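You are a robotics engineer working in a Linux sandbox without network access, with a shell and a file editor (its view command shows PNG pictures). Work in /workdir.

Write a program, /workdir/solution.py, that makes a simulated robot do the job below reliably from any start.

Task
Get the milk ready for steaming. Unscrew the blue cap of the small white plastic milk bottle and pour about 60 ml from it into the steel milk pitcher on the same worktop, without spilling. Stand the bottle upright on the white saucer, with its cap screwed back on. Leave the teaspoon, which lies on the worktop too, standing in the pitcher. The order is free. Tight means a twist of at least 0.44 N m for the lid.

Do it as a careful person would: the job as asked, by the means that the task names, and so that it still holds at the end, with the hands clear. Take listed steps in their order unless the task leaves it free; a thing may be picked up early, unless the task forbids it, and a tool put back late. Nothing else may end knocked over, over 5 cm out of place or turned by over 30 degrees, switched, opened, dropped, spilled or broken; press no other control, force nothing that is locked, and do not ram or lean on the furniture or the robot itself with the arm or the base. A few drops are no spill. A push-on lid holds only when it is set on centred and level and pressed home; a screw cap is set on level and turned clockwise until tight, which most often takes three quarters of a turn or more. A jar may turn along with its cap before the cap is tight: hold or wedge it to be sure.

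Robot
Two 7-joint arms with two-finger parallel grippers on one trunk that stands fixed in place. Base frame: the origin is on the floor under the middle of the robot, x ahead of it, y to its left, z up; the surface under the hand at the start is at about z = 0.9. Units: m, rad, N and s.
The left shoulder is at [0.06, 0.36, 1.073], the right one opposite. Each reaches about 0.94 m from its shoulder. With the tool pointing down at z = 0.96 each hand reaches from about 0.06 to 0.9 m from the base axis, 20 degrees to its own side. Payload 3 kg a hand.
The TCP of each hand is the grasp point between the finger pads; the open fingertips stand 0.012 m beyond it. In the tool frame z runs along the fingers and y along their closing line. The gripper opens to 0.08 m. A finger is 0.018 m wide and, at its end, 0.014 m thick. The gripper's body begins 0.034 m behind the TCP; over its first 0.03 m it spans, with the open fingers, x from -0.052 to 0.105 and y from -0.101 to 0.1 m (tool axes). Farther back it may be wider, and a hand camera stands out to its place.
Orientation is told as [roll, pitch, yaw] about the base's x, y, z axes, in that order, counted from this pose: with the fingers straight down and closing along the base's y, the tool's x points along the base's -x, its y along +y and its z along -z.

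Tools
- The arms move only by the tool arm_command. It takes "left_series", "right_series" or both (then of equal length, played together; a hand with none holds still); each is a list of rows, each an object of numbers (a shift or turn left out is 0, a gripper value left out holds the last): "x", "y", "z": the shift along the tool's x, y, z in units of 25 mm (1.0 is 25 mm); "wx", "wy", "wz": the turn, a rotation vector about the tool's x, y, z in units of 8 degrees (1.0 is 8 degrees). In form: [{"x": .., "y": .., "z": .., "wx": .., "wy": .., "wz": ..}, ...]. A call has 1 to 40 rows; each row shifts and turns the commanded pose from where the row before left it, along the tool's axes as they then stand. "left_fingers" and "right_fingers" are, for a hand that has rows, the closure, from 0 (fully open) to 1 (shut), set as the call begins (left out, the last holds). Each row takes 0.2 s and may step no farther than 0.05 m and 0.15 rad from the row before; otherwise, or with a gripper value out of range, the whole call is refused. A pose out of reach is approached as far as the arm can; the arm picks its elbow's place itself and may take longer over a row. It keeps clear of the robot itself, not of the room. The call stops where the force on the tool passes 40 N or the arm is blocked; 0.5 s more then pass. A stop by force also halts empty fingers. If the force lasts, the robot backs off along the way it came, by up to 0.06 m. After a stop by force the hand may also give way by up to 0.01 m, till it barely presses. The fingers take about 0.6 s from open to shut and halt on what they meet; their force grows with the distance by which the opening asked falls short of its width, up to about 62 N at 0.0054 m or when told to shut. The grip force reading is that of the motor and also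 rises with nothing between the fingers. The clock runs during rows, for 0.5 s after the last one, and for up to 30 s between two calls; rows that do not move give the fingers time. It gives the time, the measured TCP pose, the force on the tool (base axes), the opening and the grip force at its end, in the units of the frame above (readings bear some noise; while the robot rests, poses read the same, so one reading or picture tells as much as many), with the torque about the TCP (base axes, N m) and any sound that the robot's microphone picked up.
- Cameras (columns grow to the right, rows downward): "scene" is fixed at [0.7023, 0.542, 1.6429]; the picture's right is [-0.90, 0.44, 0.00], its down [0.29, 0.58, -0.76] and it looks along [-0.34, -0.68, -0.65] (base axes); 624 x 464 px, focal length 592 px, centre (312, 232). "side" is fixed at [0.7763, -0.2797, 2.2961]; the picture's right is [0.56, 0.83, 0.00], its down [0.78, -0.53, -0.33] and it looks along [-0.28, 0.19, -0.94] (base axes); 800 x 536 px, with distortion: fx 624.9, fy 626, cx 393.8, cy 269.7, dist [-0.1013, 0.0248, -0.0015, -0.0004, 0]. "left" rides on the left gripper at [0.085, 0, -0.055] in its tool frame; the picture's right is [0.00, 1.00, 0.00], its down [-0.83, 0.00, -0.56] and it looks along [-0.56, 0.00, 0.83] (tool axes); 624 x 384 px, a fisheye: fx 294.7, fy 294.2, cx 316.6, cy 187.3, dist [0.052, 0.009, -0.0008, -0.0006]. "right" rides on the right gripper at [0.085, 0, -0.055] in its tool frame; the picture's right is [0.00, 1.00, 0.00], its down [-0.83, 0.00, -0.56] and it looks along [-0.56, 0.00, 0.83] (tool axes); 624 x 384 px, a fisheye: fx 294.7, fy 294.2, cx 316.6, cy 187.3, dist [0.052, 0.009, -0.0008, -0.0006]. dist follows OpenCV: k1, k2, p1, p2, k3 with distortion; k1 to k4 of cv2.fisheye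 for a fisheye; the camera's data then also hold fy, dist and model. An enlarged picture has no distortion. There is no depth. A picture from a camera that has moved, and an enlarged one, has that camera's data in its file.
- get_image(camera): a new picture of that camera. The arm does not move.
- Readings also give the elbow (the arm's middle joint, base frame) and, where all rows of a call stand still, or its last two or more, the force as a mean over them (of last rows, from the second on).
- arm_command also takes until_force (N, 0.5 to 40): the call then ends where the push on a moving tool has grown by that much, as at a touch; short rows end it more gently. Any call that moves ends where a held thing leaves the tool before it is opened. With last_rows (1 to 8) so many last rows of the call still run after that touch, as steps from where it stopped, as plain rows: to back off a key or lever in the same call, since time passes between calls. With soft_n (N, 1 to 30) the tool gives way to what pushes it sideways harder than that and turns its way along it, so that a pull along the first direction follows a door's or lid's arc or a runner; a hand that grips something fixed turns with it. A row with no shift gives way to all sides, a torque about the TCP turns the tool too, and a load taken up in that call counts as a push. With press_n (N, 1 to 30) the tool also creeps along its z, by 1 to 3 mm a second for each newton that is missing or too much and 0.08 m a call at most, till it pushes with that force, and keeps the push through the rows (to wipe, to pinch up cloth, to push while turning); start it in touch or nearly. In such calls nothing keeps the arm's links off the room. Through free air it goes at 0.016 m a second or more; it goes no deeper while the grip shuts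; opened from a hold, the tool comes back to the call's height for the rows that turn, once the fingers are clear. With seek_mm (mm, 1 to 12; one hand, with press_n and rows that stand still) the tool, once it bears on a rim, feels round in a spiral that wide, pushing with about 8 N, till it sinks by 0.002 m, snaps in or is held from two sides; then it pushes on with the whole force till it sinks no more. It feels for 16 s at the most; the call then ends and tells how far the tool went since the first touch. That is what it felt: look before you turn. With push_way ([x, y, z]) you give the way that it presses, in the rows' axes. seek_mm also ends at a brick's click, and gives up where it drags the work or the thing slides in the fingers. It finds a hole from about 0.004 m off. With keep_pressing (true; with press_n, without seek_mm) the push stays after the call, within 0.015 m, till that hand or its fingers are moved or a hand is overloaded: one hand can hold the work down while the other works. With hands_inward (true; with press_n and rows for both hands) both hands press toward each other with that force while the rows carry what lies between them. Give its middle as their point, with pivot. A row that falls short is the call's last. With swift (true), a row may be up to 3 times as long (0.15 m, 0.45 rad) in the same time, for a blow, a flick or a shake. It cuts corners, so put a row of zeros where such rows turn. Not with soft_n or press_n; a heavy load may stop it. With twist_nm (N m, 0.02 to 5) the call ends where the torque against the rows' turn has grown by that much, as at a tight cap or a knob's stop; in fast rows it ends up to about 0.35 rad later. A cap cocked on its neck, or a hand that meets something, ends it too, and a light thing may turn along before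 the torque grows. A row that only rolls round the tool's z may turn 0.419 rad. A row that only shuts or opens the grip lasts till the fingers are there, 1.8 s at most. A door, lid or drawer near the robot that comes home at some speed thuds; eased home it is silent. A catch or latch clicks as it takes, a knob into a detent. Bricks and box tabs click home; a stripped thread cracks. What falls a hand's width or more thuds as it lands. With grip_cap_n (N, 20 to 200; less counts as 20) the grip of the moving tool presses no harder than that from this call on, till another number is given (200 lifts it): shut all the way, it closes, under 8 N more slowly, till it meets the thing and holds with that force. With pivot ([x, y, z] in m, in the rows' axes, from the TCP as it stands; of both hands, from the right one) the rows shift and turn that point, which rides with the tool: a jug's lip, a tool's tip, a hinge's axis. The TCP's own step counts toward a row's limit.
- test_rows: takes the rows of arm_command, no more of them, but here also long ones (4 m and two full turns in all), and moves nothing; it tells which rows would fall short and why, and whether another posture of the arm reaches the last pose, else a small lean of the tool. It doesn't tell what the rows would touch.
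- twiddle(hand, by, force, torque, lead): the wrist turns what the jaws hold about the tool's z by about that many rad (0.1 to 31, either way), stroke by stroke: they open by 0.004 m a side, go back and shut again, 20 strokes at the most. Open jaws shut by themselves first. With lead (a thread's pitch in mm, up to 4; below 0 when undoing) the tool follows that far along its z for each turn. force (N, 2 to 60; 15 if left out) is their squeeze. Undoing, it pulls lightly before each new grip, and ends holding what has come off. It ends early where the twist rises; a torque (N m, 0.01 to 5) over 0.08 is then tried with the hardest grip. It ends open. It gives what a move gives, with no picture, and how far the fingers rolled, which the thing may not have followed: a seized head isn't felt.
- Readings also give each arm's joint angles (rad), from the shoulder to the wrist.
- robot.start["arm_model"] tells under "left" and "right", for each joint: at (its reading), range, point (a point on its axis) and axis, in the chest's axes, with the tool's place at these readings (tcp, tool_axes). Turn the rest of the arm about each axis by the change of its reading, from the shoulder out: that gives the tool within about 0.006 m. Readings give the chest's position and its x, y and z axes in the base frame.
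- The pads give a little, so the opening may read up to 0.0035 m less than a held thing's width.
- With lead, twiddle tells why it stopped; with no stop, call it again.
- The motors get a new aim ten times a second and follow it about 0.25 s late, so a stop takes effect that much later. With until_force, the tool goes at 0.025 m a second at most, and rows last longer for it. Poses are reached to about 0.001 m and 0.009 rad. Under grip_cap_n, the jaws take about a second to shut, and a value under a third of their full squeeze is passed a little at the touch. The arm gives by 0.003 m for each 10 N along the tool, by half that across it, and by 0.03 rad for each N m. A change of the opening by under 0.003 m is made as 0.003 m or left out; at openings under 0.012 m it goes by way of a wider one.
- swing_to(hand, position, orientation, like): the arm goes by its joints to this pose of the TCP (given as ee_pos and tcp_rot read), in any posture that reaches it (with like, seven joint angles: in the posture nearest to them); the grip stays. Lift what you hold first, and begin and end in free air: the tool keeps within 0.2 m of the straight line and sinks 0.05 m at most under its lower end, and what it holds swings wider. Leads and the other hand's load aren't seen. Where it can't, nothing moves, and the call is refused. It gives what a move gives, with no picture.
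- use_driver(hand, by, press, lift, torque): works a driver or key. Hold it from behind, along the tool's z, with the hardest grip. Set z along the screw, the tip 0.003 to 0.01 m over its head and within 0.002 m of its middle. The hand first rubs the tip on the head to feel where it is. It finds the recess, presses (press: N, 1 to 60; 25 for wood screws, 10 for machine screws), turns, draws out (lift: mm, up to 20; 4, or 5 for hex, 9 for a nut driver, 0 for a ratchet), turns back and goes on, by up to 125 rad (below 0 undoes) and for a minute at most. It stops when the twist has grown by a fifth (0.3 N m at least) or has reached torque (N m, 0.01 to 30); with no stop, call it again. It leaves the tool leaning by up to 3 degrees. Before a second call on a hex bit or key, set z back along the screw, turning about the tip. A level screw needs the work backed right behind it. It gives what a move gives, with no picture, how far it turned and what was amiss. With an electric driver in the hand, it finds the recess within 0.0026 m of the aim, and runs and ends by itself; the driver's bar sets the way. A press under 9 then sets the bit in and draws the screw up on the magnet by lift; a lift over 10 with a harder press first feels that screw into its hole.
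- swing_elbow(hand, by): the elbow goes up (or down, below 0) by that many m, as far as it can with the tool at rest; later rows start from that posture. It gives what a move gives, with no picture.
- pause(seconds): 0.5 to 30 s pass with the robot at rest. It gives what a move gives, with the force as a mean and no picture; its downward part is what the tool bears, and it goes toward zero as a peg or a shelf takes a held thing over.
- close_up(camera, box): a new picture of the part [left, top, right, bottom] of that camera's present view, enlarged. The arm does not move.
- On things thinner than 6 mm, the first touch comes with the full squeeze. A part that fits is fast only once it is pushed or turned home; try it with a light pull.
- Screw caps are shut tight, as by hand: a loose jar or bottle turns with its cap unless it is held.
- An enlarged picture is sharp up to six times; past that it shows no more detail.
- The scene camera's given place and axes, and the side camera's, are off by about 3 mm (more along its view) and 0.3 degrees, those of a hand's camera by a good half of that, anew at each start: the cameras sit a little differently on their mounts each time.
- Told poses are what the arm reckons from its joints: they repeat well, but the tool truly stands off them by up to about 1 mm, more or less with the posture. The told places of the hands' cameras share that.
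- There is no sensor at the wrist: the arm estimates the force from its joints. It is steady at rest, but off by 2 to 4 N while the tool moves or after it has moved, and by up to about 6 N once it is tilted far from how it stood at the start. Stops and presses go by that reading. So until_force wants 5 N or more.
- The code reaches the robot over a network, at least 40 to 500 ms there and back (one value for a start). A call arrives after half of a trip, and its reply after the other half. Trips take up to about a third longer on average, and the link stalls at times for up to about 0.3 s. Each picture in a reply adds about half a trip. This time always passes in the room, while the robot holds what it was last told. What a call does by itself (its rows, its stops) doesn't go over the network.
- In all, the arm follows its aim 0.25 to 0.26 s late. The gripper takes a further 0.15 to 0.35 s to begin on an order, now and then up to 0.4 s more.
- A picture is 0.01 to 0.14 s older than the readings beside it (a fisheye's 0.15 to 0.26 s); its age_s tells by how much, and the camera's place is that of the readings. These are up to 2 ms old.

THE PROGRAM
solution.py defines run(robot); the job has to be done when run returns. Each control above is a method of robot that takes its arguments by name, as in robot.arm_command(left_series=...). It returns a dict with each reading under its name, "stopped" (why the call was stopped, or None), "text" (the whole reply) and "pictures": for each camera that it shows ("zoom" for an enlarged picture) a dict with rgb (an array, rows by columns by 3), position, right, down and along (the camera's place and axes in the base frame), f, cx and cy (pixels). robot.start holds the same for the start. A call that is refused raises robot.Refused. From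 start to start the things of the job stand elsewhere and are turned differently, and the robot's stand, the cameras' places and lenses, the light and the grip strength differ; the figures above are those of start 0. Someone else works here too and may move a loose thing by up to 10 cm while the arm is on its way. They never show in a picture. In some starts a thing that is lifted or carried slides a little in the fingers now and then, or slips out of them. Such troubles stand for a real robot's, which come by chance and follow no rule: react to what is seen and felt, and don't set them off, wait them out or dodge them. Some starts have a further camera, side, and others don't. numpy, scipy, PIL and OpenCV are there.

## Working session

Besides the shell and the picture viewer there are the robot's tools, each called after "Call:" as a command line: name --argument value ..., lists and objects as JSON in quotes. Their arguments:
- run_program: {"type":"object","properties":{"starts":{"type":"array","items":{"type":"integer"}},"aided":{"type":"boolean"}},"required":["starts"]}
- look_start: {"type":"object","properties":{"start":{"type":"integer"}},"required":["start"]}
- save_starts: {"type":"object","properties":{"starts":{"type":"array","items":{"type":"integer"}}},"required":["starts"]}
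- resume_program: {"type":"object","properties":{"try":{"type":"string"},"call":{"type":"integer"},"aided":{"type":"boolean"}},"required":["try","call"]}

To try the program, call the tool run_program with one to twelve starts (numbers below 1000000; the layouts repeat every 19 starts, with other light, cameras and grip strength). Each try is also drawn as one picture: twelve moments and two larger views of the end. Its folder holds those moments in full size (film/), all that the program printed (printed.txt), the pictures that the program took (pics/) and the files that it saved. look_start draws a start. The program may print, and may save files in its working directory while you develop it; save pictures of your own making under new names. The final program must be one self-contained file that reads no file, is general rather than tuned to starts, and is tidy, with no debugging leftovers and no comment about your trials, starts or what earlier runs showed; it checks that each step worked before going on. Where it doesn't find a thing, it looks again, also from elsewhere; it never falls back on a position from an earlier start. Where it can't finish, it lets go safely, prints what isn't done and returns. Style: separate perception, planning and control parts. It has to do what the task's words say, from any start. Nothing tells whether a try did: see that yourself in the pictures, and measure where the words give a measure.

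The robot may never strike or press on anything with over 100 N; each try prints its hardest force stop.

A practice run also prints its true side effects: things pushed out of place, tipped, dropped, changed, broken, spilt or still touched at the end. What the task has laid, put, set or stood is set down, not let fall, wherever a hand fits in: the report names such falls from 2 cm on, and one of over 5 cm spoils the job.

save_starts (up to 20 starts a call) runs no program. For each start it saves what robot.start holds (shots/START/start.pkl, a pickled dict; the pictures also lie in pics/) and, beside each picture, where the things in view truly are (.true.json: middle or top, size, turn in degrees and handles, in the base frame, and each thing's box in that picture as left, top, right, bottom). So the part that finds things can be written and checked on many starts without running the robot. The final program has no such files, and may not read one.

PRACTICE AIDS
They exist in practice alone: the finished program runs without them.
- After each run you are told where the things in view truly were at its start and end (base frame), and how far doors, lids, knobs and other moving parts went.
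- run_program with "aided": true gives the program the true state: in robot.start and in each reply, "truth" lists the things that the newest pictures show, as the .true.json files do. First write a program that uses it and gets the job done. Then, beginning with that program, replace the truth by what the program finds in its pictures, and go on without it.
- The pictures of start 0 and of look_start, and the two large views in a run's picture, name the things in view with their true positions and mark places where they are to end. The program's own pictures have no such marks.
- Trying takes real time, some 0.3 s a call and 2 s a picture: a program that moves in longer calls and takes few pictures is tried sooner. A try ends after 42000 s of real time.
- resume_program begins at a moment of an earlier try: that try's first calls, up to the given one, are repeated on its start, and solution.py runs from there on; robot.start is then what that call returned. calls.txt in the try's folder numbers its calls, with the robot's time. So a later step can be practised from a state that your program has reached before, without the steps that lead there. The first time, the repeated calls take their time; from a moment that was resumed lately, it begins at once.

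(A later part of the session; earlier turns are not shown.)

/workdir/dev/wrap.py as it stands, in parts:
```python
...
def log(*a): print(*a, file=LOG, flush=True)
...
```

Call:
run_program --starts '[38,40,41,43,47,48,50,51,52,53,54,55]' --aided true

```text
start 38: the program ran to its end; ended at 158 s after 62 calls; force stops 0; side effects: milk is still touched; milk/cap is still touched; picture: runs/009_start38/film.png
truly, at the start (base frame, m): milk bottle middle [0.46, -0.156, 0.976], turned -157.0 degrees; milk pitcher middle [0.346, -0.008, 0.948], turned -156.0 degrees; saucer middle [0.659, -0.163, 0.909], turned 23.0 degrees; teaspoon middle [0.736, -0.018, 0.907], turned -20.0 degrees; steam wand middle [0.471, 0.325, 1.104], turned to 42.0 degrees (shut 0.0, open 65.0); lid middle [0.46, -0.156, 1.048], turned -157.0 degrees; power button middle [0.495, 0.405, 1.164], slid to -0.0 (shut 0.0, open 0.002); espresso button middle [0.521, 0.417, 1.164], slid to -0.0 (shut 0.0, open 0.002); long coffee button middle [0.546, 0.429, 1.164], slid to -0.0 (shut 0.0, open 0.002); steam dial middle [0.537, 0.415, 1.123], turned to 0.0 degrees (shut 0.0, open -60.0); chocolate syrup lid middle [0.288, -0.534, 1.104], turned to 163.0 degrees (shut 0.0, open 165.0); rinse button middle [0.571, 0.441, 1.164], slid to -0.0 (shut 0.0, open 0.002); stemmed glass middle [0.355, -0.465, 0.981], turned 90.0 degrees; syrup cap middle [0.353, -0.669, 1.202], turned 130.0 degrees; shot glass middle [0.511, -0.509, 0.934], turned 20.0 degrees
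truly, at the end (base frame, m): milk bottle middle [0.492, -0.194, 1.148], turned -148.0 degrees; milk pitcher middle [0.346, -0.008, 0.948], turned -156.0 degrees; saucer middle [0.659, -0.163, 0.909], turned 23.0 degrees; teaspoon middle [0.736, -0.018, 0.907], turned -20.0 degrees; lid middle [0.486, -0.066, 1.189], turned -26.0 degrees; stemmed glass middle [0.355, -0.465, 0.981], turned 90.0 degrees; shot glass middle [0.511, -0.509, 0.934], turned 20.0 degrees; chocolate syrup lid middle [0.288, -0.534, 1.104], turned to 163.0 degrees (shut 0.0, open 165.0); steam wand middle [0.471, 0.325, 1.104], turned to 42.0 degrees (shut 0.0, open 65.0); shot glass middle [0.463, -0.58, 0.934], turned 130.0 degrees; chocolate syrup bottle middle [0.307, -0.573, 1.003], turned 116.0 degrees
truly, parts that move: steam wand turns from 0 (shut) to 65 (open) degrees: 42 at the start, 42 to 42 on the way, 42 at the end; power button slides from 0 (shut) to 2 (open) mm: -0 at the start, -0 to -0 on the way, -0 at the end; espresso button slides from 0 (shut) to 2 (open) mm: -0 at the start, -0 to -0 on the way, -0 at the end; long coffee button slides from 0 (shut) to 2 (open) mm: -0 at the start, -0 to -0 on the way, -0 at the end; steam dial turns from 0 (shut) to -60 (open) degrees: 0 at the start, 0 to 0 on the way, 0 at the end; chocolate syrup lid turns from 0 (shut) to 165 (open) degrees: 163 at the start, 163 to 163 on the way, 163 at the end; rinse button slides from 0 (shut) to 2 (open) mm: -0 at the start, -0 to -0 on the way, -0 at the end
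Not done: the pitcher was not where it had been

start 40: the program ran to its end; ended at 366 s after 171 calls; force stops 0; side effects: none; picture: runs/009_start40/film.png
truly, at the start (base frame, m): milk bottle middle [0.404, -0.239, 0.976], turned 164.0 degrees; milk pitcher middle [0.447, 0.121, 0.948], turned -36.0 degrees; saucer middle [0.719, -0.112, 0.909], turned 5.0 degrees; teaspoon middle [0.568, 0.13, 0.907], turned -85.0 degrees; chocolate syrup lid middle [0.338, -0.484, 1.104], turned to 163.0 degrees (shut 0.0, open 165.0); lid middle [0.404, -0.239, 1.048], turned 164.0 degrees; syrup cap middle [0.403, -0.619, 1.202], turned 130.0 degrees; stemmed glass middle [0.405, -0.415, 0.981], turned 90.0 degrees; shot glass middle [0.561, -0.459, 0.934], turned 20.0 degrees; steam wand middle [0.521, 0.375, 1.104], turned to 42.0 degrees (shut 0.0, open 65.0); shot glass middle [0.513, -0.53, 0.934], turned 130.0 degrees; chocolate syrup bottle middle [0.357, -0.523, 1.003], turned 116.0 degrees; syrup bottle middle [0.403, -0.619, 1.054], turned 130.0 degrees; power button middle [0.545, 0.455, 1.164], slid to -0.0 (shut 0.0, open 0.002); sprinkle dish middle [0.538, -0.612, 0.923], turned 90.0 degrees; espresso button middle [0.571, 0.467, 1.164], slid to -0.0 (shut 0.0, open 0.002)
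truly, at the end (base frame, m): milk bottle middle [0.719, -0.112, 0.987], turned 178.0 degrees; milk pitcher middle [0.446, 0.122, 0.948], turned -37.0 degrees; saucer middle [0.719, -0.112, 0.909], turned 4.0 degrees; teaspoon middle [0.462, 0.101, 0.968], turned 107.0 degrees; syrup cap middle [0.403, -0.619, 1.202], turned 130.0 degrees; power button middle [0.545, 0.455, 1.164], slid to -0.0 (shut 0.0, open 0.002); chocolate syrup lid middle [0.338, -0.484, 1.104], turned to 163.0 degrees (shut 0.0, open 165.0); espresso button middle [0.571, 0.467, 1.164], slid to -0.0 (shut 0.0, open 0.002); steam wand middle [0.521, 0.375, 1.104], turned to 42.0 degrees (shut 0.0, open 65.0); long coffee button middle [0.596, 0.479, 1.164], slid to -0.0 (shut 0.0, open 0.002); steam dial middle [0.587, 0.465, 1.123], turned to 0.0 degrees (shut 0.0, open -60.0); syrup bottle middle [0.403, -0.619, 1.054], turned 130.0 degrees; chocolate syrup bottle middle [0.357, -0.523, 1.003], turned 116.0 degrees; stemmed glass middle [0.405, -0.415, 0.981], turned 90.0 degrees; coffee bean bag middle [0.527, -0.715, 1.002]; coffee machine middle [0.528, 0.593, 1.063], turned 25.0 degrees
truly, parts that move: chocolate syrup lid turns from 0 (shut) to 165 (open) degrees: 163 at the start, 163 to 163 on the way, 163 at the end; steam wand turns from 0 (shut) to 65 (open) degrees: 42 at the start, 42 to 42 on the way, 42 at the end; power button slides from 0 (shut) to 2 (open) mm: -0 at the start, -0 to -0 on the way, -0 at the end; espresso button slides from 0 (shut) to 2 (open) mm: -0 at the start, -0 to -0 on the way, -0 at the end; long coffee button slides from 0 (shut) to 2 (open) mm: -0 at the start, -0 to -0 on the way, -0 at the end; steam dial turns from 0 (shut) to -60 (open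) degrees: 0 at the start, 0 to 0 on the way, 0 at the end; rinse button slides from 0 (shut) to 2 (open) mm: -0 at the start, -0 to -0 on the way, -0 at the end; top island drawer slides from 0 (shut) to 420 (open) mm: 0 at the start, 0 to 0 on the way, 0 at the end

start 41: the program ran to its end; ended at 70 s after 34 calls; force stops 0; side effects: none; picture: runs/009_start41/film.png
truly, at the start (base frame, m): milk bottle middle [0.431, -0.113, 0.976], turned 63.0 degrees; milk pitcher middle [0.437, 0.116, 0.948], turned -119.0 degrees; saucer middle [0.604, -0.162, 0.909], turned 42.0 degrees; teaspoon middle [0.633, 0.054, 0.907], turned 141.0 degrees; lid middle [0.431, -0.113, 1.048], turned 63.0 degrees; steam wand middle [0.471, 0.375, 1.104], turned to 42.0 degrees (shut 0.0, open 65.0); chocolate syrup lid middle [0.288, -0.484, 1.104], turned to 163.0 degrees (shut 0.0, open 165.0); stemmed glass middle [0.355, -0.415, 0.981], turned 90.0 degrees; power button middle [0.495, 0.455, 1.164], slid to -0.0 (shut 0.0, open 0.002); espresso button middle [0.521, 0.467, 1.164], slid to -0.0 (shut 0.0, open 0.002); long coffee button middle [0.546, 0.479, 1.164], slid to -0.0 (shut 0.0, open 0.002); steam dial middle [0.537, 0.465, 1.123], turned to 0.0 degrees (shut 0.0, open -60.0); rinse button middle [0.572, 0.49, 1.164], slid to -0.0 (shut 0.0, open 0.002); syrup cap middle [0.353, -0.619, 1.202], turned 130.0 degrees; shot glass middle [0.511, -0.459, 0.934], turned 20.0 degrees; chocolate syrup bottle middle [0.307, -0.523, 1.003], turned 116.0 degrees
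truly, at the end (base frame, m): milk bottle middle [0.43, -0.115, 0.976], turned 63.0 degrees; milk pitcher middle [0.437, 0.116, 0.948], turned -119.0 degrees; saucer middle [0.604, -0.162, 0.909], turned 42.0 degrees; teaspoon middle [0.633, 0.054, 0.907], turned 141.0 degrees; lid middle [0.43, -0.115, 1.048], turned 63.0 degrees; syrup cap middle [0.353, -0.619, 1.202], turned 130.0 degrees; chocolate syrup lid middle [0.288, -0.484, 1.104], turned to 163.0 degrees (shut 0.0, open 165.0); stemmed glass middle [0.355, -0.415, 0.981], turned 90.0 degrees; syrup bottle middle [0.353, -0.619, 1.054], turned 130.0 degrees; shot glass middle [0.511, -0.459, 0.934], turned 20.0 degrees; chocolate syrup bottle middle [0.307, -0.523, 1.003], turned 116.0 degrees; coffee bean bag middle [0.477, -0.715, 1.002]; shot glass middle [0.463, -0.53, 0.934], turned 130.0 degrees
truly, parts that move: steam wand turns from 0 (shut) to 65 (open) degrees: 42 at the start, 42 to 42 on the way, 42 at the end; chocolate syrup lid turns from 0 (shut) to 165 (open) degrees: 163 at the start, 163 to 163 on the way, 163 at the end; power button slides from 0 (shut) to 2 (open) mm: -0 at the start, -0 to -0 on the way, -0 at the end; espresso button slides from 0 (shut) to 2 (open) mm: -0 at the start, -0 to -0 on the way, -0 at the end; long coffee button slides from 0 (shut) to 2 (open) mm: -0 at the start, -0 to -0 on the way, -0 at the end; steam dial turns from 0 (shut) to -60 (open) degrees: 0 at the start, 0 to 0 on the way, 0 at the end; rinse button slides from 0 (shut) to 2 (open) mm: -0 at the start, -0 to -0 on the way, -0 at the end
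Not done: the left hand did not get where it was sent (stopped in row 5 (left hand): the held thing left the tool; the commanded pose is now the measured one)

start 43: the program ran to its end; ended at 344 s after 173 calls; force stops 0; side effects: none; picture: runs/009_start43/film.png
truly, at the start (base frame, m): milk bottle middle [0.443, -0.146, 0.976], turned 41.0 degrees; milk pitcher middle [0.418, 0.194, 0.948], turned -159.0 degrees; saucer middle [0.681, -0.13, 0.909], turned -16.0 degrees; teaspoon middle [0.606, 0.125, 0.907], turned 60.0 degrees; steam wand middle [0.521, 0.375, 1.104], turned to 42.0 degrees (shut 0.0, open 65.0); power button middle [0.545, 0.455, 1.164], slid to -0.0 (shut 0.0, open 0.002); espresso button middle [0.571, 0.467, 1.164], slid to -0.0 (shut 0.0, open 0.002); lid middle [0.443, -0.146, 1.048], turned 41.0 degrees; long coffee button middle [0.596, 0.479, 1.164], slid to -0.0 (shut 0.0, open 0.002); steam dial middle [0.587, 0.465, 1.123], turned to 0.0 degrees (shut 0.0, open -60.0); rinse button middle [0.621, 0.491, 1.164], slid to -0.0 (shut 0.0, open 0.002); chocolate syrup lid middle [0.338, -0.484, 1.104], turned to 163.0 degrees (shut 0.0, open 165.0); stemmed glass middle [0.405, -0.415, 0.981], turned 90.0 degrees; drip grid middle [0.606, 0.423, 0.932], turned 25.0 degrees; syrup cap middle [0.403, -0.619, 1.202], turned 130.0 degrees; drip tray middle [0.593, 0.451, 0.916], turned 25.0 degrees
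truly, at the end (base frame, m): milk bottle middle [0.681, -0.13, 0.987], turned 47.0 degrees; milk pitcher middle [0.418, 0.194, 0.948], turned -159.0 degrees; saucer middle [0.681, -0.13, 0.909], turned -16.0 degrees; teaspoon middle [0.393, 0.19, 0.967], turned -6.0 degrees; syrup cap middle [0.403, -0.619, 1.202], turned 130.0 degrees; power button middle [0.545, 0.455, 1.164], slid to -0.0 (shut 0.0, open 0.002); chocolate syrup lid middle [0.338, -0.484, 1.104], turned to 163.0 degrees (shut 0.0, open 165.0); espresso button middle [0.571, 0.467, 1.164], slid to -0.0 (shut 0.0, open 0.002); steam wand middle [0.521, 0.375, 1.104], turned to 42.0 degrees (shut 0.0, open 65.0); long coffee button middle [0.596, 0.479, 1.164], slid to -0.0 (shut 0.0, open 0.002); steam dial middle [0.587, 0.465, 1.123], turned to 0.0 degrees (shut 0.0, open -60.0); rinse button middle [0.621, 0.491, 1.164], slid to -0.0 (shut 0.0, open 0.002); hopper lid middle [0.51, 0.656, 1.222], turned 25.0 degrees; syrup bottle middle [0.403, -0.619, 1.054], turned 130.0 degrees; chocolate syrup bottle middle [0.357, -0.523, 1.003], turned 116.0 degrees; stemmed glass middle [0.405, -0.415, 0.981], turned 90.0 degrees
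truly, parts that move: steam wand turns from 0 (shut) to 65 (open) degrees: 42 at the start, 42 to 42 on the way, 42 at the end; power button slides from 0 (shut) to 2 (open) mm: -0 at the start, -0 to -0 on the way, -0 at the end; espresso button slides from 0 (shut) to 2 (open) mm: -0 at the start, -0 to -0 on the way, -0 at the end; long coffee button slides from 0 (shut) to 2 (open) mm: -0 at the start, -0 to -0 on the way, -0 at the end; steam dial turns from 0 (shut) to -60 (open) degrees: 0 at the start, 0 to 0 on the way, 0 at the end; rinse button slides from 0 (shut) to 2 (open) mm: -0 at the start, -0 to -0 on the way, -0 at the end; chocolate syrup lid turns from 0 (shut) to 165 (open) degrees: 163 at the start, 163 to 163 on the way, 163 at the end; top island drawer slides from 0 (shut) to 420 (open) mm: 0 at the start, 0 to 0 on the way, 0 at the end

start 47: the program ran to its end; ended at 303 s after 159 calls; force stops 0; side effects: milk tipped; picture: runs/009_start47/film.png
truly, at the start (base frame, m): milk bottle middle [0.466, -0.132, 0.976], turned -86.0 degrees; milk pitcher middle [0.532, 0.04, 0.948], turned 150.0 degrees; saucer middle [0.735, -0.116, 0.909], turned 135.0 degrees; teaspoon middle [0.699, 0.195, 0.907], turned -150.0 degrees; lid middle [0.466, -0.132, 1.048], turned -86.0 degrees; steam wand middle [0.521, 0.425, 1.104], turned to 42.0 degrees (shut 0.0, open 65.0); power button middle [0.545, 0.505, 1.164], slid to -0.0 (shut 0.0, open 0.002); chocolate syrup lid middle [0.338, -0.434, 1.104], turned to 163.0 degrees (shut 0.0, open 165.0); espresso button middle [0.571, 0.517, 1.164], slid to -0.0 (shut 0.0, open 0.002); stemmed glass middle [0.405, -0.365, 0.981], turned 90.0 degrees; long coffee button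 middle [0.596, 0.529, 1.164], slid to -0.0 (shut 0.0, open 0.002); steam dial middle [0.587, 0.515, 1.123], turned to 0.0 degrees (shut 0.0, open -60.0); shot glass middle [0.561, -0.409, 0.934], turned 20.0 degrees; rinse button middle [0.622, 0.54, 1.164], slid to -0.0 (shut 0.0, open 0.002); shot glass middle [0.513, -0.48, 0.934], turned 130.0 degrees; chocolate syrup bottle middle [0.357, -0.473, 1.003], turned 116.0 degrees
truly, at the end (base frame, m): milk bottle middle [0.389, -0.214, 0.936], turned 124.0 degrees; milk pitcher middle [0.532, 0.04, 0.948], turned 150.0 degrees; saucer middle [0.735, -0.116, 0.909], turned 135.0 degrees; teaspoon middle [0.699, 0.195, 0.907], turned -150.0 degrees; shot glass middle [0.561, -0.409, 0.934], turned 20.0 degrees; steam wand middle [0.521, 0.425, 1.104], turned to 42.0 degrees (shut 0.0, open 65.0); stemmed glass middle [0.405, -0.365, 0.981], turned 90.0 degrees; steam dial middle [0.587, 0.515, 1.123], turned to 0.0 degrees (shut 0.0, open -60.0); shot glass middle [0.513, -0.48, 0.934], turned 130.0 degrees; power button middle [0.545, 0.505, 1.164], slid to -0.0 (shut 0.0, open 0.002); espresso button middle [0.571, 0.517, 1.164], slid to -0.0 (shut 0.0, open 0.002); long coffee button middle [0.596, 0.529, 1.164], slid to -0.0 (shut 0.0, open 0.002); chocolate syrup lid middle [0.338, -0.434, 1.104], turned to 163.0 degrees (shut 0.0, open 165.0)
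truly, parts that move: steam wand turns from 0 (shut) to 65 (open) degrees: 42 at the start, 42 to 42 on the way, 42 at the end; power button slides from 0 (shut) to 2 (open) mm: -0 at the start, -0 to -0 on the way, -0 at the end; chocolate syrup lid turns from 0 (shut) to 165 (open) degrees: 163 at the start, 163 to 163 on the way, 163 at the end; espresso button slides from 0 (shut) to 2 (open) mm: -0 at the start, -0 to -0 on the way, -0 at the end; long coffee button slides from 0 (shut) to 2 (open) mm: -0 at the start, -0 to -0 on the way, -0 at the end; steam dial turns from 0 (shut) to -60 (open) degrees: 0 at the start, 0 to 0 on the way, 0 at the end; rinse button slides from 0 (shut) to 2 (open) mm: -0 at the start, -0 to -0 on the way, -0 at the end
Not done: the bottle was not where it had been

start 48: the program ran to its end; ended at 312 s after 151 calls; force stops 0; side effects: none; picture: runs/009_start48/film.png
truly, at the start (base frame, m): milk bottle middle [0.421, -0.175, 0.976], turned 50.0 degrees; milk pitcher middle [0.352, 0.053, 0.948], turned 105.0 degrees; saucer middle [0.696, -0.012, 0.909], turned 88.0 degrees; teaspoon middle [0.573, 0.096, 0.907], turned 62.0 degrees; steam wand middle [0.521, 0.425, 1.104], turned to 42.0 degrees (shut 0.0, open 65.0); power button middle [0.545, 0.505, 1.164], slid to -0.0 (shut 0.0, open 0.002); syrup cap middle [0.403, -0.569, 1.202], turned 130.0 degrees; espresso button middle [0.571, 0.517, 1.164], slid to -0.0 (shut 0.0, open 0.002); chocolate syrup lid middle [0.338, -0.434, 1.104], turned to 163.0 degrees (shut 0.0, open 165.0); long coffee button middle [0.596, 0.529, 1.164], slid to -0.0 (shut 0.0, open 0.002); steam dial middle [0.587, 0.515, 1.123], turned to 0.0 degrees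 (shut 0.0, open -60.0); rinse button middle [0.622, 0.54, 1.164], slid to -0.0 (shut 0.0, open 0.002); lid middle [0.421, -0.175, 1.048], turned 50.0 degrees; stemmed glass middle [0.405, -0.365, 0.981], turned 90.0 degrees; chocolate syrup bottle middle [0.357, -0.473, 1.003], turned 116.0 degrees; drip grid middle [0.606, 0.473, 0.932], turned 25.0 degrees
truly, at the end (base frame, m): milk bottle middle [0.696, -0.012, 0.987], turned 70.0 degrees; milk pitcher middle [0.352, 0.053, 0.948], turned 105.0 degrees; saucer middle [0.696, -0.012, 0.909], turned 88.0 degrees; teaspoon middle [0.342, 0.057, 0.968], turned 57.0 degrees; syrup cap middle [0.403, -0.569, 1.202], turned 130.0 degrees; power button middle [0.545, 0.505, 1.164], slid to -0.0 (shut 0.0, open 0.002); chocolate syrup lid middle [0.338, -0.434, 1.104], turned to 163.0 degrees (shut 0.0, open 165.0); steam wand middle [0.521, 0.425, 1.104], turned to 42.0 degrees (shut 0.0, open 65.0); espresso button middle [0.571, 0.517, 1.164], slid to -0.0 (shut 0.0, open 0.002); steam dial middle [0.587, 0.515, 1.123], turned to 0.0 degrees (shut 0.0, open -60.0); syrup bottle middle [0.403, -0.569, 1.054], turned 130.0 degrees; chocolate syrup bottle middle [0.357, -0.473, 1.003], turned 116.0 degrees; coffee bean bag middle [0.527, -0.665, 1.002]; stemmed glass middle [0.405, -0.365, 0.981], turned 90.0 degrees
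truly, parts that move: steam wand turns from 0 (shut) to 65 (open) degrees: 42 at the start, 42 to 42 on the way, 42 at the end; power button slides from 0 (shut) to 2 (open) mm: -0 at the start, -0 to -0 on the way, -0 at the end; espresso button slides from 0 (shut) to 2 (open) mm: -0 at the start, -0 to -0 on the way, -0 at the end; chocolate syrup lid turns from 0 (shut) to 165 (open) degrees: 163 at the start, 163 to 163 on the way, 163 at the end; long coffee button slides from 0 (shut) to 2 (open) mm: -0 at the start, -0 to -0 on the way, -0 at the end; steam dial turns from 0 (shut) to -60 (open) degrees: 0 at the start, 0 to 0 on the way, 0 at the end; rinse button slides from 0 (shut) to 2 (open) mm: -0 at the start, -0 to -0 on the way, -0 at the end

start 50: the program ran to its end; ended at 313 s after 151 calls; force stops 0; side effects: none; picture: runs/009_start50/film.png
truly, at the start (base frame, m): milk bottle middle [0.507, -0.151, 0.976], turned -96.0 degrees; milk pitcher middle [0.622, -0.026, 0.948], turned -3.0 degrees; saucer middle [0.648, -0.237, 0.909], turned -66.0 degrees; teaspoon middle [0.632, 0.158, 0.907], turned 131.0 degrees; lid middle [0.507, -0.151, 1.048], turned -96.0 degrees; steam wand middle [0.521, 0.325, 1.104], turned to 42.0 degrees (shut 0.0, open 65.0); power button middle [0.545, 0.405, 1.164], slid to -0.0 (shut 0.0, open 0.002); espresso button middle [0.571, 0.417, 1.164], slid to -0.0 (shut 0.0, open 0.002); long coffee button middle [0.596, 0.429, 1.164], slid to -0.0 (shut 0.0, open 0.002); steam dial middle [0.587, 0.415, 1.123], turned to 0.0 degrees (shut 0.0, open -60.0); rinse button middle [0.621, 0.441, 1.164], slid to -0.0 (shut 0.0, open 0.002); chocolate syrup lid middle [0.338, -0.534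, 1.104], turned to 163.0 degrees (shut 0.0, open 165.0); stemmed glass middle [0.405, -0.465, 0.981], turned 90.0 degrees; shot glass middle [0.561, -0.509, 0.934], turned 20.0 degrees; drip grid middle [0.606, 0.373, 0.932], turned 25.0 degrees; chocolate syrup bottle middle [0.357, -0.573, 1.003], turned 116.0 degrees
truly, at the end (base frame, m): milk bottle middle [0.648, -0.236, 0.987], turned -113.0 degrees; milk pitcher middle [0.622, -0.026, 0.948], turned -3.0 degrees; saucer middle [0.648, -0.237, 0.909], turned -65.0 degrees; teaspoon middle [0.532, 0.13, 0.907], turned 128.0 degrees; syrup cap middle [0.403, -0.669, 1.202], turned 130.0 degrees; drip grid middle [0.606, 0.373, 0.932], turned 25.0 degrees; chocolate syrup lid middle [0.338, -0.534, 1.104], turned to 163.0 degrees (shut 0.0, open 165.0); steam wand middle [0.521, 0.325, 1.104], turned to 42.0 degrees (shut 0.0, open 65.0); drip tray middle [0.593, 0.401, 0.916], turned 25.0 degrees; steam dial middle [0.587, 0.415, 1.123], turned to 0.0 degrees (shut 0.0, open -60.0); syrup bottle middle [0.403, -0.669, 1.054], turned 130.0 degrees; lid middle [0.651, -0.235, 1.059], turned -111.0 degrees; chocolate syrup bottle middle [0.357, -0.573, 1.003], turned 116.0 degrees; stemmed glass middle [0.405, -0.465, 0.981], turned 90.0 degrees; water tank middle [0.464, 0.505, 1.0], turned 25.0 degrees; bar cloth middle [0.361, 0.467, 0.903], its own corners [[0.413, 0.423, 0.901], [0.415, 0.429, 0.903], [0.414, 0.43, 0.904], [0.411, 0.426, 0.907]], 28% lying open
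truly, parts that move: steam wand turns from 0 (shut) to 65 (open) degrees: 42 at the start, 42 to 42 on the way, 42 at the end; power button slides from 0 (shut) to 2 (open) mm: -0 at the start, -0 to -0 on the way, -0 at the end; espresso button slides from 0 (shut) to 2 (open) mm: -0 at the start, -0 to -0 on the way, -0 at the end; long coffee button slides from 0 (shut) to 2 (open) mm: -0 at the start, -0 to -0 on the way, -0 at the end; steam dial turns from 0 (shut) to -60 (open) degrees: 0 at the start, 0 to 0 on the way, 0 at the end; rinse button slides from 0 (shut) to 2 (open) mm: -0 at the start, -0 to -0 on the way, -0 at the end; chocolate syrup lid turns from 0 (shut) to 165 (open) degrees: 163 at the start, 163 to 163 on the way, 163 at the end
Not done: the left hand did not get hold of the spoon

start 51: the program ran to its end; ended at 298 s after 128 calls; force stops 0; side effects: none; picture: runs/009_start51/film.png
truly, at the start (base frame, m): milk bottle middle [0.396, -0.109, 0.976], turned -170.0 degrees; milk pitcher middle [0.526, 0.115, 0.948], turned -123.0 degrees; saucer middle [0.59, -0.063, 0.909], turned 86.0 degrees; teaspoon middle [0.677, 0.125, 0.907], turned 44.0 degrees; lid middle [0.396, -0.109, 1.048], turned -170.0 degrees; steam wand middle [0.471, 0.375, 1.104], turned to 42.0 degrees (shut 0.0, open 65.0); power button middle [0.495, 0.455, 1.164], slid to -0.0 (shut 0.0, open 0.002); stemmed glass middle [0.355, -0.415, 0.981], turned 90.0 degrees; chocolate syrup lid middle [0.288, -0.484, 1.104], turned to 163.0 degrees (shut 0.0, open 165.0); espresso button middle [0.521, 0.467, 1.164], slid to -0.0 (shut 0.0, open 0.002); long coffee button middle [0.546, 0.479, 1.164], slid to -0.0 (shut 0.0,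 open 0.002); steam dial middle [0.537, 0.465, 1.123], turned to 0.0 degrees (shut 0.0, open -60.0); rinse button middle [0.571, 0.491, 1.164], slid to -0.0 (shut 0.0, open 0.002); shot glass middle [0.511, -0.459, 0.934], turned 20.0 degrees; syrup cap middle [0.353, -0.619, 1.202], turned 130.0 degrees; chocolate syrup bottle middle [0.307, -0.523, 1.003], turned 116.0 degrees
truly, at the end (base frame, m): milk bottle middle [0.59, -0.063, 0.987], turned -157.0 degrees; milk pitcher middle [0.526, 0.115, 0.948], turned -123.0 degrees; saucer middle [0.59, -0.063, 0.909], turned 86.0 degrees; teaspoon middle [0.617, 0.172, 0.907], turned 13.0 degrees; syrup cap middle [0.353, -0.619, 1.202], turned 130.0 degrees; drip grid middle [0.556, 0.423, 0.932], turned 25.0 degrees; lid middle [0.591, -0.064, 1.059], turned -155.0 degrees; drip tray middle [0.543, 0.451, 0.916], turned 25.0 degrees; chocolate syrup lid middle [0.288, -0.484, 1.104], turned to 163.0 degrees (shut 0.0, open 165.0); steam wand middle [0.471, 0.375, 1.104], turned to 42.0 degrees (shut 0.0, open 65.0); steam dial middle [0.537, 0.465, 1.123], turned to 0.0 degrees (shut 0.0, open -60.0); syrup bottle middle [0.353, -0.619, 1.054], turned 130.0 degrees; power button middle [0.495, 0.455, 1.164], slid to -0.0 (shut 0.0, open 0.002); espresso button middle [0.521, 0.467, 1.164], slid to -0.0 (shut 0.0, open 0.002); long coffee button middle [0.546, 0.479, 1.164], slid to -0.0 (shut 0.0, open 0.002); rinse button middle [0.571, 0.491, 1.164], slid to -0.0 (shut 0.0, open 0.002)
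truly, parts that move: steam wand turns from 0 (shut) to 65 (open) degrees: 42 at the start, 42 to 42 on the way, 42 at the end; power button slides from 0 (shut) to 2 (open) mm: -0 at the start, -0 to -0 on the way, -0 at the end; chocolate syrup lid turns from 0 (shut) to 165 (open) degrees: 163 at the start, 163 to 163 on the way, 163 at the end; espresso button slides from 0 (shut) to 2 (open) mm: -0 at the start, -0 to -0 on the way, -0 at the end; long coffee button slides from 0 (shut) to 2 (open) mm: -0 at the start, -0 to -0 on the way, -0 at the end; steam dial turns from 0 (shut) to -60 (open) degrees: 0 at the start, 0 to 0 on the way, 0 at the end; rinse button slides from 0 (shut) to 2 (open) mm: -0 at the start, -0 to -0 on the way, -0 at the end
Not done: the left hand did not get hold of the spoon

start 52: the program ran to its end; ended at 302 s after 141 calls; force stops 0; side effects: none; picture: runs/009_start52/film.png
truly, at the start (base frame, m): milk bottle middle [0.436, -0.166, 0.976], turned 88.0 degrees; milk pitcher middle [0.387, 0.159, 0.948], turned 111.0 degrees; saucer middle [0.69, -0.126, 0.909], turned 7.0 degrees; teaspoon middle [0.872, 0.172, 0.907], turned -52.0 degrees; lid middle [0.436, -0.166, 1.048], turned 88.0 degrees; steam wand middle [0.521, 0.375, 1.104], turned to 42.0 degrees (shut 0.0, open 65.0); power button middle [0.545, 0.455, 1.164], slid to -0.0 (shut 0.0, open 0.002); espresso button middle [0.571, 0.467, 1.164], slid to -0.0 (shut 0.0, open 0.002); long coffee button middle [0.596, 0.479, 1.164], slid to -0.0 (shut 0.0, open 0.002); steam dial middle [0.587, 0.465, 1.123], turned to 0.0 degrees (shut 0.0, open -60.0); rinse button middle [0.621, 0.491, 1.164], slid to -0.0 (shut 0.0, open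 0.002); stemmed glass middle [0.405, -0.415, 0.981], turned 90.0 degrees; chocolate syrup lid middle [0.338, -0.484, 1.104], turned to 163.0 degrees (shut 0.0, open 165.0); shot glass middle [0.561, -0.459, 0.934], turned 20.0 degrees; drip grid middle [0.606, 0.423, 0.932], turned 25.0 degrees; syrup cap middle [0.403, -0.619, 1.202], turned 130.0 degrees
truly, at the end (base frame, m): milk bottle middle [0.69, -0.126, 0.987], turned 70.0 degrees; milk pitcher middle [0.387, 0.159, 0.948], turned 111.0 degrees; saucer middle [0.69, -0.126, 0.909], turned 7.0 degrees; teaspoon middle [0.871, 0.167, 0.907], turned -36.0 degrees; syrup cap middle [0.403, -0.619, 1.202], turned 130.0 degrees; chocolate syrup lid middle [0.338, -0.484, 1.104], turned to 163.0 degrees (shut 0.0, open 165.0); drip grid middle [0.606, 0.423, 0.932], turned 25.0 degrees; syrup bottle middle [0.403, -0.619, 1.054], turned 130.0 degrees; drip tray middle [0.593, 0.451, 0.916], turned 25.0 degrees; lid middle [0.687, -0.127, 1.059], turned 76.0 degrees; chocolate syrup bottle middle [0.357, -0.523, 1.003], turned 116.0 degrees; stemmed glass middle [0.405, -0.415, 0.981], turned 90.0 degrees; steam wand middle [0.521, 0.375, 1.104], turned to 42.0 degrees (shut 0.0, open 65.0); coffee bean bag middle [0.527, -0.715, 1.002]; steam dial middle [0.587, 0.465, 1.123], turned to 0.0 degrees (shut 0.0, open -60.0); rinse button middle [0.621, 0.491, 1.164], slid to -0.0 (shut 0.0, open 0.002)
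truly, parts that move: steam wand turns from 0 (shut) to 65 (open) degrees: 42 at the start, 42 to 42 on the way, 42 at the end; power button slides from 0 (shut) to 2 (open) mm: -0 at the start, -0 to -0 on the way, -0 at the end; espresso button slides from 0 (shut) to 2 (open) mm: -0 at the start, -0 to -0 on the way, -0 at the end; long coffee button slides from 0 (shut) to 2 (open) mm: -0 at the start, -0 to -0 on the way, -0 at the end; steam dial turns from 0 (shut) to -60 (open) degrees: 0 at the start, 0 to 0 on the way, 0 at the end; rinse button slides from 0 (shut) to 2 (open) mm: -0 at the start, -0 to -0 on the way, -0 at the end; chocolate syrup lid turns from 0 (shut) to 165 (open) degrees: 163 at the start, 163 to 163 on the way, 163 at the end
Not done: the left hand did not get hold of the spoon

start 53: the program ran to its end; ended at 372 s after 196 calls; force stops 0; side effects: none; picture: runs/009_start53/film.png
truly, at the start (base frame, m): milk bottle middle [0.613, -0.058, 0.976], turned -8.0 degrees; milk pitcher middle [0.516, 0.104, 0.948], turned 52.0 degrees; saucer middle [0.74, -0.07, 0.909], turned -103.0 degrees; teaspoon middle [0.78, 0.141, 0.907], turned 167.0 degrees; steam wand middle [0.571, 0.375, 1.104], turned to 42.0 degrees (shut 0.0, open 65.0); power button middle [0.595, 0.456, 1.164], slid to -0.0 (shut 0.0, open 0.002); espresso button middle [0.621, 0.467, 1.164], slid to -0.0 (shut 0.0, open 0.002); steam dial middle [0.637, 0.465, 1.123], turned to 0.0 degrees (shut 0.0, open -60.0); long coffee button middle [0.646, 0.479, 1.164], slid to -0.0 (shut 0.0, open 0.002); lid middle [0.613, -0.058, 1.048], turned -8.0 degrees; rinse button middle [0.671, 0.491, 1.164], slid to -0.0 (shut 0.0, open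 0.002); drip grid middle [0.656, 0.423, 0.932], turned 25.0 degrees; water tank middle [0.514, 0.555, 1.0], turned 25.0 degrees; chocolate syrup lid middle [0.388, -0.484, 1.104], turned to 163.0 degrees (shut 0.0, open 165.0); stemmed glass middle [0.455, -0.415, 0.981], turned 90.0 degrees; hopper lid middle [0.56, 0.656, 1.222], turned 25.0 degrees
truly, at the end (base frame, m): milk bottle middle [0.74, -0.07, 0.987], turned -28.0 degrees; milk pitcher middle [0.516, 0.103, 0.948], turned 52.0 degrees; saucer middle [0.74, -0.07, 0.909], turned -103.0 degrees; teaspoon middle [0.533, 0.109, 0.967], turned 133.0 degrees; syrup cap middle [0.453, -0.619, 1.202], turned 130.0 degrees; chocolate syrup lid middle [0.388, -0.484, 1.104], turned to 163.0 degrees (shut 0.0, open 165.0); steam wand middle [0.571, 0.375, 1.104], turned to 42.0 degrees (shut 0.0, open 65.0); syrup bottle middle [0.453, -0.619, 1.054], turned 130.0 degrees; hopper lid middle [0.56, 0.656, 1.222], turned 25.0 degrees; chocolate syrup bottle middle [0.407, -0.523, 1.003], turned 116.0 degrees; stemmed glass middle [0.455, -0.415, 0.981], turned 90.0 degrees; coffee bean bag middle [0.577, -0.715, 1.002]; coffee machine middle [0.578, 0.593, 1.063], turned 25.0 degrees
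truly, parts that move: steam wand turns from 0 (shut) to 65 (open) degrees: 42 at the start, 42 to 42 on the way, 42 at the end; power button slides from 0 (shut) to 2 (open) mm: -0 at the start, -0 to -0 on the way, -0 at the end; espresso button slides from 0 (shut) to 2 (open) mm: -0 at the start, -0 to -0 on the way, -0 at the end; steam dial turns from 0 (shut) to -60 (open) degrees: 0 at the start, 0 to 0 on the way, 0 at the end; long coffee button slides from 0 (shut) to 2 (open) mm: -0 at the start, -0 to -0 on the way, -0 at the end; rinse button slides from 0 (shut) to 2 (open) mm: -0 at the start, -0 to -0 on the way, -0 at the end; chocolate syrup lid turns from 0 (shut) to 165 (open) degrees: 163 at the start, 163 to 163 on the way, 163 at the end

start 54: the program ran to its end; ended at 348 s after 149 calls; force stops 0; side effects: none; picture: runs/009_start54/film.png
truly, at the start (base frame, m): milk bottle middle [0.553, -0.094, 0.976], turned -108.0 degrees; milk pitcher middle [0.438, 0.192, 0.948], turned 124.0 degrees; saucer middle [0.695, -0.093, 0.909], turned -69.0 degrees; teaspoon middle [0.9, 0.065, 0.907], turned 165.0 degrees; steam wand middle [0.571, 0.375, 1.104], turned to 42.0 degrees (shut 0.0, open 65.0); lid middle [0.553, -0.094, 1.048], turned -108.0 degrees; power button middle [0.595, 0.456, 1.164], slid to -0.0 (shut 0.0, open 0.002); espresso button middle [0.621, 0.467, 1.164], slid to -0.0 (shut 0.0, open 0.002); chocolate syrup lid middle [0.388, -0.484, 1.104], turned to 163.0 degrees (shut 0.0, open 165.0); long coffee button middle [0.646, 0.479, 1.164], slid to -0.0 (shut 0.0, open 0.002); steam dial middle [0.637, 0.465, 1.123], turned to 0.0 degrees (shut 0.0, open -60.0); rinse button middle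 [0.671, 0.491, 1.164], slid to -0.0 (shut 0.0, open 0.002); stemmed glass middle [0.455, -0.415, 0.981], turned 90.0 degrees; syrup cap middle [0.453, -0.619, 1.202], turned 130.0 degrees; chocolate syrup bottle middle [0.407, -0.523, 1.003], turned 116.0 degrees; shot glass middle [0.611, -0.459, 0.934], turned 20.0 degrees
truly, at the end (base frame, m): milk bottle middle [0.695, -0.093, 0.987], turned -130.0 degrees; milk pitcher middle [0.438, 0.192, 0.948], turned 124.0 degrees; saucer middle [0.695, -0.093, 0.909], turned -69.0 degrees; teaspoon middle [0.537, 0.001, 0.907], turned 142.0 degrees; syrup cap middle [0.453, -0.619, 1.202], turned 130.0 degrees; lid middle [0.696, -0.089, 1.059], turned -131.0 degrees; chocolate syrup lid middle [0.388, -0.484, 1.104], turned to 163.0 degrees (shut 0.0, open 165.0); top island drawer middle [0.582, 0.093, 0.747], slid to 0.0 (shut 0.0, open 0.42); syrup bottle middle [0.453, -0.619, 1.054], turned 130.0 degrees; steam wand middle [0.571, 0.375, 1.104], turned to 42.0 degrees (shut 0.0, open 65.0); chocolate syrup bottle middle [0.407, -0.523, 1.003], turned 116.0 degrees; stemmed glass middle [0.455, -0.415, 0.981], turned 90.0 degrees; coffee bean bag middle [0.577, -0.715, 1.002]; drip grid middle [0.656, 0.423, 0.932], turned 25.0 degrees
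truly, parts that move: steam wand turns from 0 (shut) to 65 (open) degrees: 42 at the start, 42 to 42 on the way, 42 at the end; power button slides from 0 (shut) to 2 (open) mm: -0 at the start, -0 to -0 on the way, -0 at the end; espresso button slides from 0 (shut) to 2 (open) mm: -0 at the start, -0 to -0 on the way, -0 at the end; chocolate syrup lid turns from 0 (shut) to 165 (open) degrees: 163 at the start, 163 to 163 on the way, 163 at the end; long coffee button slides from 0 (shut) to 2 (open) mm: -0 at the start, -0 to -0 on the way, -0 at the end; steam dial turns from 0 (shut) to -60 (open) degrees: 0 at the start, 0 to 0 on the way, 0 at the end; rinse button slides from 0 (shut) to 2 (open) mm: -0 at the start, -0 to -0 on the way, -0 at the end; top island drawer slides from 0 (shut) to 420 (open) mm: 0 at the start, 0 to 0 on the way, 0 at the end
Not done: no clear way was found

start 55: the program ran to its end; ended at 132 s after 53 calls; force stops 0; side effects: milk is still touched; milk/cap is still touched; picture: runs/009_start55/film.png
truly, at the start (base frame, m): milk bottle middle [0.518, -0.085, 0.976], turned -7.0 degrees; milk pitcher middle [0.65, 0.201, 0.948], turned -103.0 degrees; saucer middle [0.675, -0.167, 0.909], turned 140.0 degrees; teaspoon middle [0.563, 0.143, 0.907], turned 93.0 degrees; lid middle [0.518, -0.085, 1.048], turned -7.0 degrees; steam wand middle [0.521, 0.425, 1.104], turned to 42.0 degrees (shut 0.0, open 65.0); power button middle [0.545, 0.505, 1.164], slid to -0.0 (shut 0.0, open 0.002); espresso button middle [0.571, 0.517, 1.164], slid to -0.0 (shut 0.0, open 0.002); long coffee button middle [0.596, 0.529, 1.164], slid to -0.0 (shut 0.0, open 0.002); steam dial middle [0.587, 0.515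, 1.123], turned to 0.0 degrees (shut 0.0, open -60.0); chocolate syrup lid middle [0.338, -0.434, 1.104], turned to 163.0 degrees (shut 0.0, open 165.0); rinse button middle [0.622, 0.54, 1.164], slid to -0.0 (shut 0.0, open 0.002); stemmed glass middle [0.405, -0.365, 0.981], turned 90.0 degrees; syrup cap middle [0.403, -0.569, 1.202], turned 130.0 degrees; shot glass middle [0.561, -0.409, 0.934], turned 20.0 degrees
truly, at the end (base frame, m): milk bottle middle [0.52, 0.047, 1.165], turned -54.0 degrees; milk pitcher middle [0.65, 0.201, 0.948], turned -103.0 degrees; saucer middle [0.675, -0.167, 0.909], turned 140.0 degrees; teaspoon middle [0.563, 0.143, 0.907], turned 93.0 degrees; lid middle [0.42, 0.34, 1.376], turned -144.0 degrees; power button middle [0.545, 0.505, 1.164], slid to -0.0 (shut 0.0, open 0.002); steam wand middle [0.521, 0.425, 1.104], turned to 42.0 degrees (shut 0.0, open 65.0); espresso button middle [0.571, 0.517, 1.164], slid to -0.0 (shut 0.0, open 0.002); long coffee button middle [0.596, 0.529, 1.164], slid to -0.0 (shut 0.0, open 0.002); steam dial middle [0.587, 0.515, 1.123], turned to 0.0 degrees (shut 0.0, open -60.0); rinse button middle [0.622, 0.54, 1.164], slid to -0.0 (shut 0.0, open 0.002); hopper lid middle [0.51, 0.706, 1.222], turned 25.0 degrees
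truly, parts that move: steam wand turns from 0 (shut) to 65 (open) degrees: 42 at the start, 42 to 42 on the way, 42 at the end; power button slides from 0 (shut) to 2 (open) mm: -0 at the start, -0 to -0 on the way, -0 at the end; espresso button slides from 0 (shut) to 2 (open) mm: -0 at the start, -0 to -0 on the way, -0 at the end; long coffee button slides from 0 (shut) to 2 (open) mm: -0 at the start, -0 to -0 on the way, -0 at the end; steam dial turns from 0 (shut) to -60 (open) degrees: 0 at the start, 0 to 0 on the way, 0 at the end; chocolate syrup lid turns from 0 (shut) to 165 (open) degrees: 163 at the start, 163 to 163 on the way, 163 at the end; rinse button slides from 0 (shut) to 2 (open) mm: -0 at the start, -0 to -0 on the way, -0 at the end
Not done: no clear way was found
```

```bash
cd /workdir/runs; cat > /workdir/dev/lg.sh <<'E'
#!/bin/bash
# lg.sh run from to
awk -v a=$2 -v b=$3 '/^[0-9]+ /{n=$1} n>=a&&n<=b' /workdir/runs/$1/log.txt | grep -v "get_image\|close_up\|{'stopped in" | sed -E 's/arm_command //; s/ el\[[^]]*\]//; s/grip_cap_n/cap/; s/np.float64//; s/array//g; s/; the commanded.*//; s/stopped in row/row/; s/the force on the tool changed by as much as was asked/touch/' | cut -c1-${4:-210}
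E
chmod +x /workdir/dev/lg.sh; L=/workdir/dev/lg.sh; $L 009_start41 33 34; echo; $L 009_start38 56 62; echo;  $L 009_start47 100 122; echo; $L 009_start50 143 151;  echo; $L 009_start51 120 128
```

```text
33 t=68.8 lift_bottle/take {left: 9, left_fingers: 1.0, cap: 60} | l [0.433, -0.1145, 1.0506] [0.011, 0.0, -0.904] F[0.2, -1.5, -0.2] g0.0409 50.9 
      T milk bottle [0.431, -0.113, 0.977] 63.0 0
      T lid [0.431, -0.113, 1.049] 63.0 0
34 t=70.2 open_bottle/lift_bottle {left: 5} | l [0.4321, -0.1143, 1.081] [0.002, -0.005, -0.904] F[0.5, -0.4, 0.4] g0.0 29.0 | STOP row 5 (left hand): the held thing left the tool
      T milk bottle [0.43, -0.115, 0.976] 63.0 0
      T lid [0.43, -0.115, 1.048] 63.0 0
   TROUBLE the left hand did not get where it was sent (row 5 (left hand): the held thing left the tool

57 t=154.6 pour/go {left: 29} | l [0.4862, -0.065, 1.1918] [-0.005, -0.277, -1.805] F[-0.4, -1.6, 1.5] g0.0401 53.0 
      T lid [0.486, -0.066, 1.188] -26.0 16
      T lid [0.486, -0.066, 1.189] -26.0 16
   refine pitcher [ 0.4605 -0.155   0.9     1.1   ] 0.08
   refine pitcher [ 0.6084 -0.1045  0.9     1.5   ] 0.32
   refine pitcher [ 0.3625 -0.0671  0.9     0.88  ] 0.19
   refine pitcher [ 0.3278 -0.0175  0.9     1.08  ] 0.2
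   TROUBLE the pitcher was not where it had been

100 t=257.9 approach/go {right: 19} | r [0.5397, -0.1601, 1.1413] [0.0, 0.0, 0.395] F[-1.0, 0.0, 2.2] g0.08 0.0 
      T lid [0.329, -0.253, 0.936] 124.0 90
   refine bottle [ 0.5376 -0.1674  0.9     0.    ] 0.0
   refine bottle [ 0.6088 -0.2317  0.9     0.    ] 0.0
   refine bottle [ 0.5884 -0.1564  0.9     0.    ] 0.0
   choose ('right', ([ 0.54 , -0.16 ,  1.2  ,  0.395,  0.   ,  0.   ]), (0.0)) 0.3 s
106 t=260.6 find/go {right: 4} | r [0.5402, -0.1596, 1.2002] [0.0, -0.001, 0.395] F[-0.1, 0.0, -1.5] g0.08 0.0 
   refine bottle [ 0.5368 -0.1556  0.9     0.    ] 0.0
   refine bottle [ 0.6308 -0.2557  0.9     0.    ] 0.0
   refine bottle [ 0.6756 -0.2757  0.9     0.    ] 0.0
   refine bottle [ 0.6076 -0.1518  0.9     0.    ] 0.0
   choose ('right', ([ 0.4738, -0.0792,  1.2   ,  0.395 ,  0.    ,  0.    ]), (0.0)) 0.3 s
113 t=263.8 find/go {right: 6} | r [0.4743, -0.0793, 1.2001] [0.0, -0.002, 0.392] F[-1.3, -2.2, -1.5] g0.08 0.1 
   refine bottle [ 0.5472 -0.1524  0.9     0.    ] 0.0
   refine bottle [ 0.5928 -0.1668  0.9     0.    ] 0.0
   refine bottle [ 0.629  -0.1913  0.9     0.    ] 0.0
   choose ('right', ([ 0.5508, -0.2638,  1.2   ,  0.395 ,  0.    ,  0.    ]), (0.0)) 0.4 s
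119 t=267.4 find/go {right: 9} | r [0.5507, -0.264, 1.2001] [0.0, -0.002, 0.392] F[-0.2, 0.6, 0.1] g0.08 0.2 
   refine bottle [ 0.5372 -0.1596  0.9     0.    ] 0.0
   refine bottle [ 0.4472 -0.1771  0.9     0.    ] 0.0
   choose ('right', ([ 0.4292, -0.2062,  1.27  ,  0.395 ,  0.    ,  0.    ]), (0.0)) 0.5 s

143 t=301.3 lift_spoon/approach {left: 5, left_fingers: 0.625, cap: 200} | l [0.558, 0.1071, 1.0562] [0.002, 0.492, -1.108] F[-0.4, 0.8, 0.6] g0.0302 0.0 
144 t=303.5 lift_spoon/approach {left: 8} | l [0.5584, 0.1071, 0.9402] [-0.002, 0.487, -1.127] F[-1.1, -0.1, 2.3] g0.0302 0.0 
   refine spoon [0.5385 0.1295 0.9    2.2769] 0.48
147 t=305.2 stand_spoon/lift_spoon {left: 3} | l [0.5585, 0.1069, 0.9215] [-0.002, 0.487, -1.127] F[-0.3, 0.3, 2.2] g0.0302 0.2 
148 t=307.0 stand_spoon/lift_spoon {until_force: 5.0, left: 6} | l [0.559, 0.1072, 0.9153] [0.0, 0.487, -1.126] F[-0.1, 0.2, 2.0] g0.0302 0.0 | STOP row 6 (left hand): touch
149 t=308.2 stand_spoon/lift_spoon {left: 3} | l [0.5587, 0.1066, 0.9163] [0.0, 0.487, -1.127] F[-0.2, 0.2, 0.9] g0.0302 0.1 
150 t=311.1 lift_spoon/take {left: 9, left_fingers: 1.0, cap: 60} | l [0.5585, 0.1066, 0.9169] [0.004, 0.494, -1.124] F[0.1, -0.3, 4.0] g0.0014 56.0 
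      T teaspoon [0.542, 0.136, 0.91] 125.0 92
151 t=313.3 lift_spoon/take {left: 5, left_fingers: 0.475, cap: 200} | l [0.5585, 0.1068, 0.9158] [0.004, 0.494, -1.124] F[0.3, 0.3, 1.2] g0.0413 0.1 
      T teaspoon [0.532, 0.13, 0.907] 128.0 18
   TROUBLE the left hand did not get hold of the spoon

120 t=283.8 lift_spoon/approach {left: 5, left_fingers: 0.725, cap: 200} | l [0.613, 0.1742, 1.0632] [-0.357, -0.256, -2.559] F[0.2, -0.7, 1.2] g0.0216 0.1 
121 t=286.3 lift_spoon/approach {left: 8} | l [0.6219, 0.1766, 0.9472] [-0.356, -0.257, -2.583] F[-0.4, -0.6, 1.3] g0.0216 0.0 
   refine spoon [0.6159 0.1795 0.9    0.51  ] 0.4
124 t=288.6 stand_spoon/lift_spoon {left: 3} | l [0.622, 0.1775, 0.9289] [-0.356, -0.256, -2.592] F[-0.5, -1.8, 0.7] g0.0216 0.0 
125 t=290.7 stand_spoon/lift_spoon {until_force: 5.0, left: 6} | l [0.6219, 0.1775, 0.9219] [-0.356, -0.257, -2.583] F[0.0, -1.6, 1.0] g0.0216 0.1 | STOP row 6 (left hand): touch
126 t=292.1 stand_spoon/lift_spoon {left: 3} | l [0.6219, 0.1775, 0.9219] [-0.356, -0.257, -2.583] F[0.0, -1.6, 0.7] g0.0216 0.0 
127 t=295.0 lift_spoon/take {left: 9, left_fingers: 1.0, cap: 60} | l [0.6216, 0.1776, 0.9231] [-0.354, -0.255, -2.585] F[0.2, -2.1, 2.7] g0.0014 56.1 
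      T teaspoon [0.615, 0.176, 0.91] 17.0 68
128 t=297.4 lift_spoon/take {left: 5, left_fingers: 0.475, cap: 200} | l [0.6215, 0.1799, 0.9249] [-0.352, -0.253, -2.583] F[-3.5, 2.9, 8.0] g0.0407 0.0 
      T teaspoon [0.617, 0.172, 0.907] 13.0 13
   TROUBLE the left hand did not get hold of the spoon
```

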